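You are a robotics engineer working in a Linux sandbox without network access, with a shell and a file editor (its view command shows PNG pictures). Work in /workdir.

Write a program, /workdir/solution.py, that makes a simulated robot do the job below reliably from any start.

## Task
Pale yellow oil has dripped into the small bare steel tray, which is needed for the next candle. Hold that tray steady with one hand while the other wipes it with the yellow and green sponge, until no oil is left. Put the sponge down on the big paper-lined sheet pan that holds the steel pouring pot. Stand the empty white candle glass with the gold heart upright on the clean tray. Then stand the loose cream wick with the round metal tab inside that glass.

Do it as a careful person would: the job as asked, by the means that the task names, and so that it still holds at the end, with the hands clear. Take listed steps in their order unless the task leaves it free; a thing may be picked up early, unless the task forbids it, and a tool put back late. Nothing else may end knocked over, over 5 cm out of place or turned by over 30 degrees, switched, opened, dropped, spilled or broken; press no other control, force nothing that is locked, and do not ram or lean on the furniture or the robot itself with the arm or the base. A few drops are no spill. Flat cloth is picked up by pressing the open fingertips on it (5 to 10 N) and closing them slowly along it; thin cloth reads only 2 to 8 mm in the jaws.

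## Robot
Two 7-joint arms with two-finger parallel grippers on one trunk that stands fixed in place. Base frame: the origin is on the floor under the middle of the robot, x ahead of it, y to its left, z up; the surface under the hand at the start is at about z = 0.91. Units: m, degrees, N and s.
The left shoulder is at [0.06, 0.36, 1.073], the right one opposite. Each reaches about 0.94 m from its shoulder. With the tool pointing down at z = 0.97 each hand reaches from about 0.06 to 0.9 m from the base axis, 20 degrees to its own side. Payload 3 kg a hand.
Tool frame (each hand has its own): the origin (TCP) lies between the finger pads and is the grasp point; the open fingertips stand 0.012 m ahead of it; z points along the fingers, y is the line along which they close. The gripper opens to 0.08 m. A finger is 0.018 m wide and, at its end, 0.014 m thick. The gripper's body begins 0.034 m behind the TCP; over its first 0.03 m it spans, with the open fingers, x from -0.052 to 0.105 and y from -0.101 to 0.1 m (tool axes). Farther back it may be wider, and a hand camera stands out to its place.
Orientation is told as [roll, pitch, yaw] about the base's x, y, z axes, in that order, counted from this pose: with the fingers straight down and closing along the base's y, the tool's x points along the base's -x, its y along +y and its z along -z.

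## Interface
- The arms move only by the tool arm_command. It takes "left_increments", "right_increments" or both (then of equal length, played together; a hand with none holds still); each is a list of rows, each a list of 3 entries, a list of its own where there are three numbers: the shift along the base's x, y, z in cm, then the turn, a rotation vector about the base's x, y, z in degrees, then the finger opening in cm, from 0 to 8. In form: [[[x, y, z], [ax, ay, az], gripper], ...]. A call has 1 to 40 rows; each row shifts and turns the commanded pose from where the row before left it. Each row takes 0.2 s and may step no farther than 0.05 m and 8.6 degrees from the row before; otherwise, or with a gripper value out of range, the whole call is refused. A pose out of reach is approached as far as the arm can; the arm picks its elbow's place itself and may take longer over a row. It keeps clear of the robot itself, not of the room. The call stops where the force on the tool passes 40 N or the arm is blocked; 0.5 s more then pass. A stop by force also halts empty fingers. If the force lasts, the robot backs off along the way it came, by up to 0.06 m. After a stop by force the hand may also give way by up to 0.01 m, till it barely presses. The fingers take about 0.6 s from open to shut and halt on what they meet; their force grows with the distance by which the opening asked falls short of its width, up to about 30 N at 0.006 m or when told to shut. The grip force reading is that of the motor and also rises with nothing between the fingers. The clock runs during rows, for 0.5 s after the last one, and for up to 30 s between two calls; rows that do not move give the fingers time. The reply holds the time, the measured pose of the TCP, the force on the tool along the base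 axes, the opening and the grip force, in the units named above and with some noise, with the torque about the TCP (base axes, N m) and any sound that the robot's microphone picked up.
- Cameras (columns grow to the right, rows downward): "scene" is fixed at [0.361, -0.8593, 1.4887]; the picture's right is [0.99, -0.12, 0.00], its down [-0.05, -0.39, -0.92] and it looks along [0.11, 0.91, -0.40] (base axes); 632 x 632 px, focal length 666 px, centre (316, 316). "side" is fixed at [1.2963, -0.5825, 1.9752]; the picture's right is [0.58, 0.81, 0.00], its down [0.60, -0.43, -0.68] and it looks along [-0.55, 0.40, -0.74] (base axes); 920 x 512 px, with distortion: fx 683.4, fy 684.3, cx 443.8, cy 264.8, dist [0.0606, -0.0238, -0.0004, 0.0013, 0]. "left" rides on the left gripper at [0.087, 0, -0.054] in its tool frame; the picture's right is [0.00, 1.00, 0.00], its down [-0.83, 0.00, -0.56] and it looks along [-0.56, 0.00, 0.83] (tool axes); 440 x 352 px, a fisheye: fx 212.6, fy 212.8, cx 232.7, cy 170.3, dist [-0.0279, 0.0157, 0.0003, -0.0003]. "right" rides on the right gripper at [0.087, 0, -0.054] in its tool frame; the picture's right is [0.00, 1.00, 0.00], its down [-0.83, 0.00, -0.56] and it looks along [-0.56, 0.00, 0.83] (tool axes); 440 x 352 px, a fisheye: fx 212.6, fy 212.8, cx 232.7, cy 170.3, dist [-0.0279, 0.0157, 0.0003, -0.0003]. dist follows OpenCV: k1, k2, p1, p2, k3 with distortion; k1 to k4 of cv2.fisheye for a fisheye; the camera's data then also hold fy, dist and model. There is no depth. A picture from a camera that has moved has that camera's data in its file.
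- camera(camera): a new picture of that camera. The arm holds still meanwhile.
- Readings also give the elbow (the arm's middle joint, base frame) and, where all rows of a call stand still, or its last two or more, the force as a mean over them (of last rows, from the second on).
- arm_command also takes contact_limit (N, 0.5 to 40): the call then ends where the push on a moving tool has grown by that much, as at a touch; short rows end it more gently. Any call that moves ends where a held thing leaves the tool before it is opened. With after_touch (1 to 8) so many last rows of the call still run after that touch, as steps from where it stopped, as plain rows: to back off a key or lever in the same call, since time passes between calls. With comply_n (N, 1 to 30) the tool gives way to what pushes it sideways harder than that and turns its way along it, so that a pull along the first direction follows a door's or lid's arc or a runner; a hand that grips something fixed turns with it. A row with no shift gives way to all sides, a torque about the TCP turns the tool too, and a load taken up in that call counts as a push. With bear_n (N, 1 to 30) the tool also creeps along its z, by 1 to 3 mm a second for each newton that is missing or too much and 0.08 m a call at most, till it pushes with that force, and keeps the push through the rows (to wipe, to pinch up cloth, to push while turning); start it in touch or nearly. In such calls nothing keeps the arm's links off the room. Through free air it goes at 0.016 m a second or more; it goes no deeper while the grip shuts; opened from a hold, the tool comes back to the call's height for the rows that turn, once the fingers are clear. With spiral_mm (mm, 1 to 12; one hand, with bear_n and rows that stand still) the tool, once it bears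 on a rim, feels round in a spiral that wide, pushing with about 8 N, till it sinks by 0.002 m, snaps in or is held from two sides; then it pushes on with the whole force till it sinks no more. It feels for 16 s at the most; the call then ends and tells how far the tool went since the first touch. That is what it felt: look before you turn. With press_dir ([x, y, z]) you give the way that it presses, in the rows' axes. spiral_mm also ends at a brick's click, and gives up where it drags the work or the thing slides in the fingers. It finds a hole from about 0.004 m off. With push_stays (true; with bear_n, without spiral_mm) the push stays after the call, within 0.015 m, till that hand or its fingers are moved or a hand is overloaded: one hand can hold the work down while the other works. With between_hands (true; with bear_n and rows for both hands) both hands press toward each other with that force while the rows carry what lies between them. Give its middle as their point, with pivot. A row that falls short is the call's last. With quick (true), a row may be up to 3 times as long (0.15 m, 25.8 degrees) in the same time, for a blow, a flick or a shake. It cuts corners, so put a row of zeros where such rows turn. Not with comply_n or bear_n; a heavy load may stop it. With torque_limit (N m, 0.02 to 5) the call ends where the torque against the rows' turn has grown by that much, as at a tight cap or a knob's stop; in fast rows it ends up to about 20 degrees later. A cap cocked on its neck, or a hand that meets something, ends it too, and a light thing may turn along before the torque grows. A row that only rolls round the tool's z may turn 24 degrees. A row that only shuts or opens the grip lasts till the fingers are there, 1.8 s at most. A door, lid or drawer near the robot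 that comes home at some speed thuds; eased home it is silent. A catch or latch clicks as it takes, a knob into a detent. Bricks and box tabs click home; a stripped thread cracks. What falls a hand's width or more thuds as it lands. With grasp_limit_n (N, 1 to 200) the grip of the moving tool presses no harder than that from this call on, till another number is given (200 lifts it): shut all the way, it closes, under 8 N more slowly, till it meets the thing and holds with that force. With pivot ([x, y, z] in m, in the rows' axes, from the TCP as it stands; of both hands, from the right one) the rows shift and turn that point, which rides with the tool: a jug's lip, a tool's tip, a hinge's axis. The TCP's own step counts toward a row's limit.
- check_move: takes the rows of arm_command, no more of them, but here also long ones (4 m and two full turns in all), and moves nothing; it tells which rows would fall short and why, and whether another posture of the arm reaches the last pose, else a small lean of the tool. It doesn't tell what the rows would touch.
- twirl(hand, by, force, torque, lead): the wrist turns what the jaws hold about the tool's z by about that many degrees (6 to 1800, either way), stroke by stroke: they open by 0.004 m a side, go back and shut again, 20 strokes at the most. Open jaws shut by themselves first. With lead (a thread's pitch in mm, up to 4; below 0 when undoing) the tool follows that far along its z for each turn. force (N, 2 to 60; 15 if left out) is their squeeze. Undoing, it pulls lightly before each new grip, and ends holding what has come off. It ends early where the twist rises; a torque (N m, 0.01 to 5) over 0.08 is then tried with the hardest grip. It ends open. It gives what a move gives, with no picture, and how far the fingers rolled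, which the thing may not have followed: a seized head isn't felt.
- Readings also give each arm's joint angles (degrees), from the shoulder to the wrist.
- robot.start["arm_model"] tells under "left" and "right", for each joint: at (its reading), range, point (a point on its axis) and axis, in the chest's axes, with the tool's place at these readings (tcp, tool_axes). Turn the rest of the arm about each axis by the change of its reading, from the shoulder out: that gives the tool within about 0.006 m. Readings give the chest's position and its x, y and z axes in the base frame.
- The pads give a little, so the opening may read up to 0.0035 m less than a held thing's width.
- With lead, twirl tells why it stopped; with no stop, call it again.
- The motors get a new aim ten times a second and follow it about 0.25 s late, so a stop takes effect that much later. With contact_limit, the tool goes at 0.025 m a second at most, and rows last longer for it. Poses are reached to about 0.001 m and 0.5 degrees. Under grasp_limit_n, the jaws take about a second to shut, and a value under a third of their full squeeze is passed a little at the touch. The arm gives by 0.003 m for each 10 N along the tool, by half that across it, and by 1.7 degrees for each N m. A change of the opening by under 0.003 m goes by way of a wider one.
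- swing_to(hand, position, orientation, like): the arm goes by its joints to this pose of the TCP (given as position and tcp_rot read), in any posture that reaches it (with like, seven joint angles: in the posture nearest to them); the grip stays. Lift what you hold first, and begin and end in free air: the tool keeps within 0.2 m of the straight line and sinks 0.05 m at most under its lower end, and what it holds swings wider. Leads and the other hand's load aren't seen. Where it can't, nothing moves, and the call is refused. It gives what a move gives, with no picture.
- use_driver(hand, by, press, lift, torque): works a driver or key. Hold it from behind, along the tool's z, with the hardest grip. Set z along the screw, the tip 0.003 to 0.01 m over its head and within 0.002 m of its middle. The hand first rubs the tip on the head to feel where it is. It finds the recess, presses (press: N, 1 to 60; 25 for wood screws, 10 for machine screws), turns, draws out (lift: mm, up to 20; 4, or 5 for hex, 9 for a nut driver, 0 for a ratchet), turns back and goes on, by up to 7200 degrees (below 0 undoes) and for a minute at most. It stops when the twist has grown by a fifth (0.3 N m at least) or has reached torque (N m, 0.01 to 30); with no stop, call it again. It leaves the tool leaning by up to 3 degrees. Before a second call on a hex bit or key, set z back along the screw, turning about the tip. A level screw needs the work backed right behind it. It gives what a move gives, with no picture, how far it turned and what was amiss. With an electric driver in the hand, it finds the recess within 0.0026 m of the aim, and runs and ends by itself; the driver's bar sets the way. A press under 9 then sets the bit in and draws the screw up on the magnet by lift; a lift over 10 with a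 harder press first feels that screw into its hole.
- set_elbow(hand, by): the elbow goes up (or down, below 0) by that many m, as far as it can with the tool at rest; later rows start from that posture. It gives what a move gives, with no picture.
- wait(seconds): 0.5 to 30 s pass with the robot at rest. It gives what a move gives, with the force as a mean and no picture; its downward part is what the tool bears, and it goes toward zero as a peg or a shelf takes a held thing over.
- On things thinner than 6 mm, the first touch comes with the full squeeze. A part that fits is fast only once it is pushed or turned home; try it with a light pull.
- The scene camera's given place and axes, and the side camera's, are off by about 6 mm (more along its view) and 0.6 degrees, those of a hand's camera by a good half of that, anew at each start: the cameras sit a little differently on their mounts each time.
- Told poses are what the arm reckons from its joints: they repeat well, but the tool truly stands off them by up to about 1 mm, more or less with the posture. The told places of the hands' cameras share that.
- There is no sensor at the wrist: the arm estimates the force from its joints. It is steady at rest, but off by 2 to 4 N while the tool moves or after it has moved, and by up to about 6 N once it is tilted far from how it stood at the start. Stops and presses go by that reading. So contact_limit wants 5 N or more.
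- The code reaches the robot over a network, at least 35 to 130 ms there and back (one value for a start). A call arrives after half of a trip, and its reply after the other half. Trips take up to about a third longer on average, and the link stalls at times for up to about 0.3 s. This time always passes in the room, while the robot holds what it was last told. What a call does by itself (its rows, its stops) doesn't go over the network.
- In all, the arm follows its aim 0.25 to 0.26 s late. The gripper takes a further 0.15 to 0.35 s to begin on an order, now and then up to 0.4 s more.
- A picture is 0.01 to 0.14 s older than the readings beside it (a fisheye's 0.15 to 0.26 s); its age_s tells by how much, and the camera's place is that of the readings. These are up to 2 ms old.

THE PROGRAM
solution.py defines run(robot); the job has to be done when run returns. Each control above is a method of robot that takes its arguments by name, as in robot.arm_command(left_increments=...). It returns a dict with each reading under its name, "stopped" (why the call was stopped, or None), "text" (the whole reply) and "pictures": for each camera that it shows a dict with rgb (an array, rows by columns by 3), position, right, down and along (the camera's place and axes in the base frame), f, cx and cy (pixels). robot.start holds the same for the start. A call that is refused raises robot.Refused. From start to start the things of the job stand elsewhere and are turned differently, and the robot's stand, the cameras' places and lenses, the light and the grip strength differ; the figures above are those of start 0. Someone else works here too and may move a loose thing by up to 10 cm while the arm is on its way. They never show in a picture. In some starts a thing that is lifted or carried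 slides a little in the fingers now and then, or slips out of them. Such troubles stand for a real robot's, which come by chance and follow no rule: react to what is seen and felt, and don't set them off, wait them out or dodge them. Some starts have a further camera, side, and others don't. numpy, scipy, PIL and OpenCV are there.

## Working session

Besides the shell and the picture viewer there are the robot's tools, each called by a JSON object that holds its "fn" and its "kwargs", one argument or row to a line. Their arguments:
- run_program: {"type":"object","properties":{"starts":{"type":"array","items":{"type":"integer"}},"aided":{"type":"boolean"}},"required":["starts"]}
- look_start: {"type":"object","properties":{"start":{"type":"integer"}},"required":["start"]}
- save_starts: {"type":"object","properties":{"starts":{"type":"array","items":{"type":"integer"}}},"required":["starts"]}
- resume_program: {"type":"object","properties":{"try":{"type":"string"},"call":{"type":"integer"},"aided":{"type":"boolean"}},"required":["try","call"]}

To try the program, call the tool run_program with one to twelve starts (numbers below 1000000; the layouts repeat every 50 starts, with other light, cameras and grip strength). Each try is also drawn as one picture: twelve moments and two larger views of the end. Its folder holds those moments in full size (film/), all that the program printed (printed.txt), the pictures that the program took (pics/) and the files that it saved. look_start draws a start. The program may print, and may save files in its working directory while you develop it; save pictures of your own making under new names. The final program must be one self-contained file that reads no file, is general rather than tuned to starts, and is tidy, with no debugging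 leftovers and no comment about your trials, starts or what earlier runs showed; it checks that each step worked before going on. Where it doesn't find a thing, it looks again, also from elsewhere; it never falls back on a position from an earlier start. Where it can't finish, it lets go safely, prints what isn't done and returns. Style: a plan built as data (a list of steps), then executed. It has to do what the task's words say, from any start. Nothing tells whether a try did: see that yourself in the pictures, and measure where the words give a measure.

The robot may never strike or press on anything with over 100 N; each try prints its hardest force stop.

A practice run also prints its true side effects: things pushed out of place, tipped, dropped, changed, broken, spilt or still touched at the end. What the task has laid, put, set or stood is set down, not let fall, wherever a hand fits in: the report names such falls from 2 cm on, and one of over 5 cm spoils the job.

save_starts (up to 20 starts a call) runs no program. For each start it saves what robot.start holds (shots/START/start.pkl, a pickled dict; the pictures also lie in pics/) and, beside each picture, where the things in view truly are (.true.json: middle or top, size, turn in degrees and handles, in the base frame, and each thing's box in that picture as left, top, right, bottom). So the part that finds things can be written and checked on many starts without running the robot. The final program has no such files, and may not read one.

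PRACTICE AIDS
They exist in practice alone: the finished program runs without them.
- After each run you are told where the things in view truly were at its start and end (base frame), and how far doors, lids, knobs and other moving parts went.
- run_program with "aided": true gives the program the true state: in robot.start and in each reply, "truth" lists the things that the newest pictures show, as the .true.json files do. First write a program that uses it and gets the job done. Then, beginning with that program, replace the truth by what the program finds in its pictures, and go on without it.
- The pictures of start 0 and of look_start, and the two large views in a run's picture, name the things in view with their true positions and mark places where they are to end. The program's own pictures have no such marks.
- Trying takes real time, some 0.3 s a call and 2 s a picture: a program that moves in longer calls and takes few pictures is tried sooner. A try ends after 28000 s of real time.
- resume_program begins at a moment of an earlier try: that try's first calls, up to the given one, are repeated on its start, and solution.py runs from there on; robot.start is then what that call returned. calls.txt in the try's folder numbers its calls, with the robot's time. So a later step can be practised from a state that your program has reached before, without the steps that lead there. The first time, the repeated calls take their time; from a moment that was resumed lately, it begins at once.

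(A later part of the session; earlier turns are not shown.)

```bash
cd /workdir; cat src/a_geometry.py src/c_choices.py src/d_arms.py
```

```text
"""Wipe the oil out of the steel tray, then stand the candle glass on it and the wick in the glass.

Lengths are in metres and angles in degrees. Things are found by laying their known shapes over the
pictures of the hand cameras. The job is the list PLAN at the end of this file.
"""
import math
from collections import namedtuple

import cv2
import numpy as np
from scipy.spatial.transform import Rotation

# ---------------------------------------------------------------- sizes

TABLE_Z = 0.910
FLOOR_Z = 0.913                             # the paper in the pan, and the floor of the tray
WORK_AREA = (0.20, 1.04, -0.50, 0.46)       # where things are looked for: x from, to, y from, to
TRAY_HALF = np.array([0.100, 0.070])
TRAY_FLOOR_HALF = np.array([0.088, 0.059])
PAN_HALF = np.array([0.2275, 0.165])
PAPER_HALF = np.array([0.198, 0.138])
SPONGE_HALF = np.array([0.045, 0.030])
SPONGE_HEIGHT = 0.032
GLASS_RADIUS, GLASS_HEIGHT, GLASS_FOOT = 0.040, 0.087, 0.014
WICK_LENGTH, TAB_RADIUS = 0.149, 0.0095
WICK_BOW = np.polyfit([0, 0.026, 0.046, 0.066, 0.086, 0.106, 0.126, 0.149],
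                      [0, 0.0052, 0.0099, 0.014, 0.0159, 0.0145, 0.0105, 0.0044], 5)

HANDS = ('left', 'right')
SIDE = {'left': 1, 'right': -1}
OTHER = {'left': 'right', 'right': 'left'}
SHOULDER = {hand: np.array([0.06, 0.36 * SIDE[hand], 1.073]) for hand in HANDS}
UPPER_ARM, FOREARM = 0.327, 0.393
UP = np.array([0.0, 0.0, 1.0])
FINGERS_DOWN = np.diag([-1.0, 1.0, -1.0])


# ---------------------------------------------------------------- geometry

def heading(yaw):
    """The level unit vector(s) at this yaw."""
    yaw = np.radians(yaw)
    return np.stack([np.cos(yaw), np.sin(yaw), 0 * yaw], -1)


def bearing(vector):
    return math.degrees(math.atan2(vector[1], vector[0]))


def wrap(angle, period=360):
    return (angle + period / 2) % period - period / 2


def length(vector):
    return float(np.linalg.norm(vector))


def unit(vectors):
    return vectors / (np.linalg.norm(vectors, axis=-1, keepdims=True) + 1e-12)


def turned(rotation_vector):
    return Rotation.from_rotvec(rotation_vector, degrees=True).as_matrix()


def at_height(point, z):
    return np.array([point[0], point[1], z])


def placed(flat, points):
    """Points (u, v, z) of a thing that lies at flat = (x, y, yaw); flat may be a stack of such."""
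    flat, points = np.asarray(flat, float)[..., None, :], np.asarray(points, float)
    cos, sin = np.cos(np.radians(flat[..., 2])), np.sin(np.radians(flat[..., 2]))
    u, v, z = points.T
    return np.stack([flat[..., 0] + cos * u - sin * v, flat[..., 1] + sin * u + cos * v, z + 0 * cos], -1)


def outline(half, z, step=0.008):
    """Points along the sides of a rectangle."""
    us, vs = (np.linspace(-h, h, int(2 * h / step) + 2)[1:-1] for h in half)
    return np.array([[u, s * half[1], z] for u in us for s in (-1, 1)]
                    + [[s * half[0], v, z] for v in vs for s in (-1, 1)])


def filled(half, z, step=0.012):
    """Points all over a rectangle."""
    us, vs = (np.linspace(-h, h, int(2 * h / step) + 2) for h in half)
    return np.array([[u, v, z] for u in us for v in vs])


def grid(area, step):
    """The (x, y) of a raster over the area, with x along the rows."""
    return np.stack(np.meshgrid(np.arange(area[0], area[1], step), np.arange(area[2], area[3], step),
                                indexing='ij'), -1)


def raised(points, z):
    return np.concatenate([points[..., :2], np.full(points.shape[:-1] + (1,), z)], -1)


def around(point, reach):
    return (point[0] - reach, point[0] + reach, point[1] - reach, point[1] + reach)


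def maximise(score, start, spread, rounds=7, count=120):
    """Cross-entropy search. score rates a stack of candidates; returns the best one and its score."""
    random = np.random.default_rng(0)
    best, spread = np.array(start, float), np.array(spread, float)
    for _ in range(rounds):
        candidates = best + spread * random.standard_normal((count, len(best)))
        candidates[0] = best
        scores = score(candidates)
        order = np.argsort(-scores)
        best = candidates[order[0]]
        spread = 0.75 * candidates[order[:max(8, count // 20)]].std(0) + 0.25 * spread
    return best, float(scores[order[0]])


class Pose:
    """A pose of a tool. The yaw isn't wrapped, so it also tells which way round the wrist is wound."""

    def __init__(self, position, yaw=0.0, pitch=0.0, roll=0.0):
        self.position = np.array(position, float)
        self.angles = np.array([yaw, pitch, roll], float)
        self.axes = Rotation.from_euler('xyz', [roll, pitch, yaw], degrees=True).as_matrix() @ FINGERS_DOWN

    @classmethod
    def from_axes(cls, position, axes, near_yaw):
        roll, pitch, yaw = Rotation.from_matrix(axes @ FINGERS_DOWN).as_euler('xyz', degrees=True)
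        return cls(position, near_yaw + wrap(yaw - near_yaw), pitch, roll)

    def at(self, position):
        return Pose(position, *self.angles)

    def shifted(self, shift):
        return self.at(self.position + shift)

    def at_height(self, z):
        return self.at(at_height(self.position, z))

    def backed(self, distance):
        return self.shifted(-distance * self.axes[:, 2])


Frame = namedtuple('Frame', 'position axes')


def relative(frame, base):
    """The frame as seen from the base."""
    return Frame((frame.position - base.position) @ base.axes, base.axes.T @ frame.axes)


def carried(frame, base):
    """Where a frame that rides on the base is in the room."""
    return Frame(base.position + base.axes @ frame.position, base.axes @ frame.axes)


def wick_shape(along):
    """Points of the wick in its own frame: the origin is the tab, z stands on the tab, the wick bows toward x."""
    along = np.asarray(along, float)
    return np.stack([np.polyval(WICK_BOW, along), 0 * along, along], -1)


def wick_point(wick, along):
    return wick.position + wick.axes @ wick_shape(along)


def wick_direction(wick, along):
    """The direction, toward the tip, of the nearly straight half of the wick that holds this point."""
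    start, end = (0.01, 0.066) if along < WICK_LENGTH / 2 else (0.086, WICK_LENGTH)
    return unit(wick_point(wick, end) - wick_point(wick, start))


def lean_of(wick):
    return math.degrees(math.acos(min(wick.axes[2, 2], 1)))


def lying_wicks(flats, bow):
    """The frames of wicks that rest on the tab's edge, the bow and the tip, bowed to the left (1) or the right (-1).

    flats holds the (x, y, yaw) of their middles.
    """
    along = unit(heading(flats[:, 2]) - 0.052 * UP)
    across = bow * heading(flats[:, 2] + 90)
    tabs = raised(flats[:, :2] - WICK_LENGTH / 2 * along[:, :2], FLOOR_Z + TAB_RADIUS - 0.001)
    return Frame(tabs, np.stack([across, np.cross(along, across), along], -1) @ turned(-9 * bow * UP))


def standing_wicks(glass, places):
    """The frames of wicks that stand in the glass. places holds the tab's (x, y) from its middle, and the yaw."""
    return Frame(raised(glass + places[:, :2], FLOOR_Z + GLASS_FOOT + 0.001), turned(places[:, 2:3] * UP))


def leaning_wicks(glass, places):
    """The same for wicks that lean on the rim toward that yaw. A fourth figure is the wick's turn about itself."""
    tabs, outward = raised(glass + places[:, :2], FLOOR_Z + GLASS_FOOT + 0.004), heading(places[:, 2])
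    along = unit(at_height(glass, FLOOR_Z + GLASS_HEIGHT) + (GLASS_RADIUS - 0.004) * outward - tabs)
    across = unit(np.cross(along, outward))
    straight = np.stack([np.cross(across, along), across, along], -1)
    return Frame(tabs, straight @ turned(places[:, 3:] * UP) @ turned([0, -10.4, 0]))      # the bow meets the rim


# ---------------------------------------------------------------- the robot's shape and reach

GRIPPER_BALLS = np.array(
    [[0, y, z, r] for y in np.linspace(-0.078, 0.078, 7) for z, r in ((-0.058, 0.025), (-0.08, 0.03))]
    + [[-0.038, 0, -0.053, 0.02], [-0.038, 0, -0.072, 0.02], [0.094, 0, -0.064, 0.02], [0.06, 0, -0.085, 0.012],
       [0, 0.05, -0.125, 0.035], [0, -0.05, -0.125, 0.035]]
    + [[0, 0, z, 0.05] for z in (-0.125, -0.17, -0.215, -0.26)])
FOREARM_SHARES = (0, 0.15, 0.3, 0.5)


def finger_balls(opening):
    return np.array([[0, s * (opening / 2 + out), z, r] for s in (-1, 1)
                     for out, z, r in ((0.007, 0.003, 0.010), (0.012, -0.009, 0.011), (0.017, -0.022, 0.013))])


def balls_on(pose, balls):
    return np.c_[pose.position + balls[:, :3] @ pose.axes.T, balls[:, 3]]


def wrist_and_elbow(hand, pose):
    shoulder, along = SHOULDER[hand], pose.axes[:, 2]
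    flange, elbow = pose.position - 0.207 * along, shoulder + UPPER_ARM * UP
    for _ in range(3):
        wrist = flange + 0.088 * unit(elbow - flange - along * ((elbow - flange) @ along))
        span, line = min(length(wrist - shoulder), UPPER_ARM + FOREARM), unit(wrist - shoulder)
        ahead = (UPPER_ARM ** 2 - FOREARM ** 2 + span ** 2) / (2 * span)
        elbow = shoulder + ahead * line + math.sqrt(max(UPPER_ARM ** 2 - ahead ** 2, 0)) * unit(UP - line * line[2])
    return wrist, elbow


def spare_reach(hand, pose):
    """How much farther the arm could stretch; below 0 the pose is out of reach."""
    return UPPER_ARM + FOREARM - 0.006 - length(wrist_and_elbow(hand, pose)[0] - SHOULDER[hand])


def within_reach(hand, pose):
    """The pose, drawn toward the shoulder as far as the arm needs."""
    lack = max(0.01 - spare_reach(hand, pose), 0)
    return pose.shifted(1.1 * lack * heading(bearing(SHOULDER[hand] - pose.position)))


def arm_balls(hand, pose, opening):
    """Balls (x, y, z, radius) that fill the fingers, the hand and the forearm."""
    local = np.vstack([GRIPPER_BALLS, finger_balls(opening)])
    wrist, elbow = wrist_and_elbow(hand, pose)
    forearm = [[*(wrist + t * (elbow - wrist)), 0.075] for t in FOREARM_SHARES]
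    return np.vstack([balls_on(pose, local), forearm])


def gap_between(balls, others):
    apart = np.linalg.norm(balls[:, None, :3] - others[None, :, :3], axis=-1)
    return float((apart - balls[:, None, 3] - others[None, :, 3]).min())


def gap_to_posts(balls, posts):
    """The least gap between the balls and upright cylinders (x, y, radius, top)."""
    gaps = [np.hypot(np.maximum(np.hypot(balls[:, 0] - x, balls[:, 1] - y) - radius, 0),
                     np.maximum(balls[:, 2] - top, 0)) - balls[:, 3] for x, y, radius, top in posts]
    return float(np.min(gaps)) if gaps else 1.0


def easy_yaw(hand, point):
    """The yaw in the middle of the wrist's range at this place."""
    return bearing(point - SHOULDER[hand]) - 45 * SIDE[hand]


def wrist_yaw(hand, point, yaw):
    """This yaw as the wrist can take it at that place, or None."""
    turn = wrap(yaw - easy_yaw(hand, point))
    return easy_yaw(hand, point) + turn if abs(turn) < 140 else None


# ---------------------------------------------------------------- choosing grips and places

SPONGE_GRIP_Z, SPONGE_PITCH, SPONGE_SQUEEZED = 0.937, -18, 0.04
HOLD_Z, HOLD_PITCH, HOLD_OPENING = 0.927, -18, 0.04
GLASS_GRIP_Z, GLASS_PITCH = 0.977, -22
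WICK_GRIP_Z = 0.926
WICK_PINCHES = [(0.028, 0.024), (0.06, 0.02), (0.016, 0.013)]       # to pick it up: how far from the tab, how open
WICK_TIP_GRIP = 0.135                           # how far from the tab it is held to be stood
WICK_SET_BACK = [0, 4, 0]                       # it topples easily toward its bow, so it is set down leaning away

Wipe = namedtuple('Wipe', 'hand yaw low high hold crowded')


def choose_wipe(tray, oil, hand=None):
    """Which hand wipes, between which (u, v) the sponge's middle goes, and where the other hand presses.

    The hands face each other along the tray, with the holding one at the end that is free of oil.
    The given hand keeps the sponge if there is room for it.
    """
    end = 1 if oil[:, 0].mean() > 0 else -1
    room = TRAY_FLOOR_HALF - SPONGE_HALF - [0.003, 0.005]
    middle = (oil.min(0) + oil.max(0)) / 2
    low, high = (np.clip(middle + sign * np.array([0.01, 0.03]), -room, room) for sign in (-1, 1))
    low[0], high[0] = np.sort(end * np.maximum(end * np.array([low[0], high[0]]), 0.02))
    centre, options = at_height(tray, FLOOR_Z), []
    for wiper in HANDS:
        yaws = [wrist_yaw(wiper, centre, tray[2] + turn) for turn in (0, 180)]
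        for yaw in (yaw for yaw in yaws if yaw is not None):
            corners = placed(tray, [[u, v, SPONGE_GRIP_Z] for u in (low[0], high[0]) for v in (low[1], high[1])])
            swept = np.vstack([arm_balls(wiper, Pose(corner, yaw, SPONGE_PITCH), 0.045) for corner in corners])
            for turn in (-30, -15, 0, 15, 30, 150, 165, 180, 195, 210):
                hold_yaw = wrist_yaw(OTHER[wiper], centre, tray[2] + turn)
                tips = np.abs(placed([0, 0, turn], filled([0.009, HOLD_OPENING / 2 + 0.014], 0))[:, :2]).max(0)
                u, v = TRAY_FLOOR_HALF - 0.003 - tips
                for aside in (-v, 0, v) if hold_yaw is not None else ():
                    hold = Pose(placed(tray, [[-end * u, aside, HOLD_Z]])[0], hold_yaw, HOLD_PITCH)
                    holder = arm_balls(OTHER[wiper], hold, HOLD_OPENING)
                    gap, crowded = gap_between(swept, holder), gap_between(swept, holder[-len(FOREARM_SHARES):]) < 0.045
                    options.append((min(gap, 0.04) + 0.1 * gap - 0.1 * abs(aside)
                                    + (0.03 if wiper == hand else 0.008 if wiper == 'right' else 0),
                                    Wipe(wiper, yaw, low, high, hold, crowded)))
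    return max(options, key=lambda option: option[0])[1]


def wipe_strokes(wipe):
    """The sponge's way as (u, v): from the oil's middle outward, then in lanes across and along the tray."""
    shares = [(0.5, 0.5), (0.2, 0.3), (0.8, 0.3), (0.8, 0.7), (0.2, 0.7),
              (0, 0), (1, 0), (1, 1), (0, 1), (0, 0), (0.5, 0), (0.5, 1), (1, 1), (1, 0),
              (0, 0.25), (1, 0.5), (0, 0.75), (0.5, 0.5)]
    return wipe.low + np.array(shares) * (wipe.high - wipe.low)


def sponge_grip(hand, sponge, next_yaw=None):
    """The pose that takes the sponge across its width with the least turning of the wrist."""
    point = at_height(sponge, SPONGE_GRIP_Z)
    easy = bearing(point - SHOULDER[hand])
    wanted = easy if next_yaw is None else (2 * easy + next_yaw) / 3
    yaws = [wrist_yaw(hand, point, sponge[2] + turn) for turn in (0, 180)]
    return Pose(point, min((yaw for yaw in yaws if yaw is not None), key=lambda yaw: abs(yaw - wanted)), SPONGE_PITCH)


def sponge_rest(hand, views, pan, wick, posts):
    """The pose that lays the sponge on bare paper in the pan, clear of the wick and the posts, or None."""
    step = 0.003
    cells, room = free_paper(views, pan, step)
    if wick is not None:
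        for point in [wick_point(wick, along) for along in np.linspace(0, WICK_LENGTH, 16)]:
            room = np.minimum(room, np.linalg.norm(cells - point[:2], axis=-1) - 0.028)
    footprint = np.vstack([filled(SPONGE_HALF, 0, step / 2), filled([0.009, 0.036], 0, step / 2)])
    far = np.linalg.norm(cells - SHOULDER[hand][:2], axis=-1)
    options = []
    for yaw in bearing(at_height(pan, 0) - SHOULDER[hand]) + np.arange(-60, 61, 6):
        clearance = cv2.erode(np.float32(room), np.uint8(stamp(footprint, yaw, step) > 0))
        merit = np.where(clearance > 0.002, np.minimum(clearance, 0.009) - 0.08 * far, -1)
        row, column = np.unravel_index(merit.argmax(), merit.shape)
        level = Pose(at_height(cells[row, column], SPONGE_GRIP_Z + 0.003), yaw, SPONGE_PITCH)
        hinge = np.cross(UP, heading(bearing(SHOULDER[hand] - level.position)))
        for lean in (0, 5, 10) if merit[row, column] > -1 else ():
            pose = Pose.from_axes(level.position, turned(lean * hinge) @ level.axes, yaw)
            if spare_reach(hand, pose) > -0.003 and gap_to_posts(arm_balls(hand, pose, 0.074), posts) > 0.01:
                options.append((merit[row, column] - 0.0004 * lean, pose))
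    return max(options, key=lambda option: option[0])[1] if options else None


def glass_grip(centre):
    """The right hand pinches the wall on its own side and leans back toward its shoulder."""
    yaw = bearing(at_height(centre, 0) - SHOULDER['right'])
    return Pose(at_height(centre, GLASS_GRIP_Z) + (GLASS_RADIUS - 0.002) * heading(yaw - 90), yaw, GLASS_PITCH)


def glass_post(centre):
    return (centre[0], centre[1], GLASS_RADIUS, FLOOR_Z + GLASS_HEIGHT)


def wick_grip(wick, along):
    """The right hand pinches the lying wick near the tab, which leaves the tip free for the left.

    The fingers stand as upright as the reach allows, so that the wick lies well inside the pads.
    """
    point = at_height(wick_point(wick, along), WICK_GRIP_Z)
    easy = easy_yaw('right', point)
    yaw = easy + np.clip(wrap(bearing(wick_direction(wick, along)) - easy), -155, 155)
    poses = [Pose(point, yaw, pitch) for pitch in range(-3, -16, -2)]
    return next((pose for pose in poses if spare_reach('right', pose) > 0.004), poses[-1])


def offering_pose(held):
    """The pose in which the right hand points the held wick's tip up and toward the left hand."""
    poses = [Pose([0.48, -0.12, 1.06], yaw, -45) for yaw in range(30, 150, 3)]
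    return min(poses, key=lambda pose: abs(bearing(wick_direction(carried(held, pose), WICK_TIP_GRIP)) - 90))


def tip_grip(wick):
    """The left hand takes the tip with its fingers along the wick, closing in the plane of its bow."""
    along, point = -wick_direction(wick, WICK_TIP_GRIP), wick_point(wick, WICK_TIP_GRIP)
    easy = easy_yaw('left', point)
    poses = [Pose.from_axes(point, np.c_[normal, np.cross(along, normal), along], easy)
             for normal in (wick.axes[:, 1], -wick.axes[:, 1])]
    return min(poses, key=lambda pose: abs(pose.angles[0] - easy))


def standing_pose(held, tab):
    """The pose in which the left hand holds the wick upright with its tab at this point."""
    yaw = bearing(tab - SHOULDER['left'])
    axes = turned((yaw - Pose.from_axes(tab, held.axes.T, 0).angles[0]) * UP) @ held.axes.T
    return Pose.from_axes(tab - axes @ held.position, axes, yaw)


# ---------------------------------------------------------------- moving and looking

SAFE_Z = 1.08
PARK = {hand: Pose([0.38, 0.50 * SIDE[hand], 1.22], -45 * SIDE[hand]) for hand in HANDS}
SPONGE_BALLS = np.array([[x * 0.95 - 0.003, y, 0.01 + x * 0.31, 0.022]
                         for x in (-0.032, 0, 0.032) for y in (-0.015, 0.015)])


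class Trouble(Exception):
    """A step didn't work. The message tells what was seen or felt."""


def rows_between(start, goal, step):
    yaw, pitch, roll = np.abs(goal.angles - start.angles)
    return max(length(goal.position - start.position) / step, math.hypot(yaw + roll, pitch) / 8.4)


def steps_along(start, path, step):
    """The poses, one for each row, that lead from the start through the path."""
    poses = [start]
    for goal in path:
        last = poses[-1]
        shift, turn = goal.position - last.position, goal.angles - last.angles
        count = math.ceil(rows_between(last, goal, step) - 0.02)
        poses += [Pose(last.position + shift * k / count, *(last.angles + turn * k / count))
                  for k in range(1, count + 1)]
    return poses


class Arms:
    """Both arms, moved through poses in the base frame."""

    def __init__(self, robot):
        self.robot, self.readings = robot, robot.start
        self.white = {hand: white_of(robot.start['pictures'][hand]) for hand in HANDS}
        self.opening = {hand: 0.08 for hand in HANDS}
        self.load = {hand: None for hand in HANDS}
        self.taken_at = {}      # for each hand: the pose in which it took its load
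        self.loose_at = {}      # for each thing that has come loose: where the hand was

    def pose(self, hand):
        roll, pitch, yaw = self.readings[hand + '_tcp_rot']
        joints = self.readings[hand + '_joint angles']
        wound = SIDE[hand] * (joints[6] - joints[0] - joints[2])
        return Pose(self.readings[hand + '_position'], wound + wrap(yaw - wound), pitch, roll)

    def width(self, hand):
        return self.readings[hand + '_grip_width']

    def holds(self, hand, thing):
        """Whether the jaws read as they do with this thing between them."""
        width = self.width(hand)
        if thing == 'sponge':
            return self.readings[hand + '_finger_force'] > 2.5 and width < 0.06
        return (0.003 if thing == 'glass' else 0.0002) < width < 0.009

    def view(self, hand, picture):
        """The picture without the robot's own parts, unless the wick is held in front of them."""
        if 'wick' in self.load.values():
            return View(picture, self.white[hand])
        own = finger_balls(self.width(hand))
        own = np.vstack([own, SPONGE_BALLS]) if self.load[hand] == 'sponge' else own
        other = arm_balls(OTHER[hand], self.pose(OTHER[hand]), self.width(OTHER[hand]))
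        return View(picture, self.white[hand], np.vstack([balls_on(self.pose(hand), own), other]))

    def look(self, hand):
        return self.view(hand, self.robot.camera(camera=hand)['pictures'][hand])

    def _send(self, tracks, **options):
        """Plays one list of poses for each hand, all of one length. Returns why it stopped, or None."""
        rows = {hand + '_increments': [
            [(100 * (b.position - a.position)).tolist(),
             Rotation.from_matrix(b.axes @ a.axes.T).as_rotvec(degrees=True).tolist(), 100 * self.opening[hand]]
            for a, b in zip(track, track[1:])] for hand, track in tracks.items()}
        for first in range(0, max(len(part) for part in rows.values()), 40):
            self.readings = self.robot.arm_command(**{key: part[first:first + 40] for key, part in rows.items()},
                                                   **options)
            for hand in tracks:
                thing = self.load[hand]
                if thing and not self.holds(hand, thing):
                    self.load[hand], self.loose_at[thing] = None, self.pose(hand).position
                    raise Trouble(f'the {thing} has left the {hand} hand')
            if self.readings['stopped']:
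                return self.readings['stopped']
        return None

    def _play(self, tracks, rest, **options):
        """Plays the tracks, then so many rows at rest. It goes on where a load has only shifted in the jaws."""
        count = max(len(track) for track in tracks.values()) + rest
        tracks = {hand: track + track[-1:] * (count - len(track)) for hand, track in tracks.items()}
        for _ in range(12):
            stopped = self._send(tracks, **options)
            if 'left the tool' not in (stopped or ''):
                break
            away = np.sum([[rows_between(self.pose(hand), pose, 0.04) for pose in track]
                           for hand, track in tracks.items()], 0)
            row = away.argmin()
            if away[row:].max() < 0.25:
                return None
            tracks = {hand: [self.pose(hand)] + track[row:] for hand, track in tracks.items()}
        return stopped

    def _follow(self, tracks, rest, slack=0.02, **options):
        stopped = self._play(tracks, rest, **options)
        if stopped:
            raise Trouble(f'a move was stopped: {stopped}')
        for hand, track in tracks.items():
            if length(self.pose(hand).position - track[-1].position) > slack:
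                raise Trouble(f'the {hand} hand fell short of its goal')

    def go(self, hand, *path, step=0.04, rest=1, **options):
        self._follow({hand: steps_along(self.pose(hand), path, step)}, rest, **options)

    def feel(self, hand, goal, force=6, step=0.004):
        """Goes slowly toward the goal, and tells whether it touched something on the way."""
        return bool(self._play({hand: steps_along(self.pose(hand), [goal], step)}, 0, contact_limit=force))

    def feel_lightly(self, hand, goal):
        """The same for a frail load. So small a force may be noise, so it has to come twice at one height."""
        last = math.inf
        for force in (2.5, 2.5, 3, 3, 3.5, 4, 5):
            if not self.feel(hand, goal, force, 0.001):
                break
            stop = self.pose(hand)
            if abs(stop.position[2] - last) < 0.0008:
                return True
            last = stop.position[2]
            self.go(hand, stop.shifted(0.007 * UP), stop.shifted(0.004 * UP), step=0.004, rest=0)
        return False

    def set_opening(self, hand, opening, rest=1):
        self.opening[hand] = opening
        self._play({hand: [self.pose(hand)]}, rest)

    def lower_elbow(self, hand, by):
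        self.readings = self.robot.set_elbow(hand=hand, by=-by)

    def closes_on(self, hand, thing, opening=0.0):
        """Closes the jaws and tells whether they have the thing. If not, they open again."""
        before = self.opening[hand]
        self.set_opening(hand, opening, 2)
        if not self.holds(hand, thing):
            self.set_opening(hand, before, 2)
            return False
        self.load[hand], self.taken_at[hand] = thing, self.pose(hand)
        return True

    def seize(self, hand, thing, opening=0.0):
        if not self.closes_on(hand, thing, opening):
            raise Trouble(f"the {hand} hand didn't close on the {thing}")

    def release(self, hand, *openings):
        self.load[hand] = None
        for opening in openings:
            self.set_opening(hand, opening)

    def route(self, hand, goal, height=SAFE_Z):
        """A path to the goal that does its long way and its turning above the things on the table."""
        start = self.pose(hand)
        if length(goal.position[:2] - start.position[:2]) < 0.03 and length(goal.angles - start.angles) < 20:
            return [goal]
        lifted = [pose.at_height(height) for pose in (start, goal) if pose.position[2] < height - 0.005]
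        return [within_reach(hand, pose) for pose in lifted] + [goal]

    def travel(self, hand, goal, other_goal=None, height=SAFE_Z, step=0.04):
        """Takes the hand to the goal. The other one goes to its own goal, or out of the way, and starts first."""
        other = OTHER[hand]
        own = steps_along(self.pose(hand), self.route(hand, goal, height), step)
        first = steps_along(self.pose(other), self.route(other, other_goal or PARK[other], height), 0.04)
        balls = [[arm_balls(h, pose, self.opening[h]) for pose in track] for h, track in ((hand, own), (other, first))]

        def gap(row, other_row):
            return gap_between(balls[0][np.clip(row, 0, len(own) - 1)], balls[1][min(other_row, len(first) - 1)])

        wanted = min(0.05, gap(0, 0), gap(len(own), len(first))) - 0.005
        delay = next((delay for delay in range(0, len(first), 2)
                      if all(gap(row - delay, row) > wanted for row in range(len(own) + delay))), len(first))
        self._follow({hand: own[:1] * delay + own, other: first}, 1)

    def rise(self):
        """Lifts the empty hands straight up from whatever they are at."""
        low = [hand for hand in HANDS if self.load[hand] is None and self.pose(hand).position[2] < 1.02]
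        if low:
            self._play({hand: steps_along(self.pose(hand), [within_reach(hand, self.pose(hand).at_height(1.04))], 0.02)
                        for hand in low}, 0)
```

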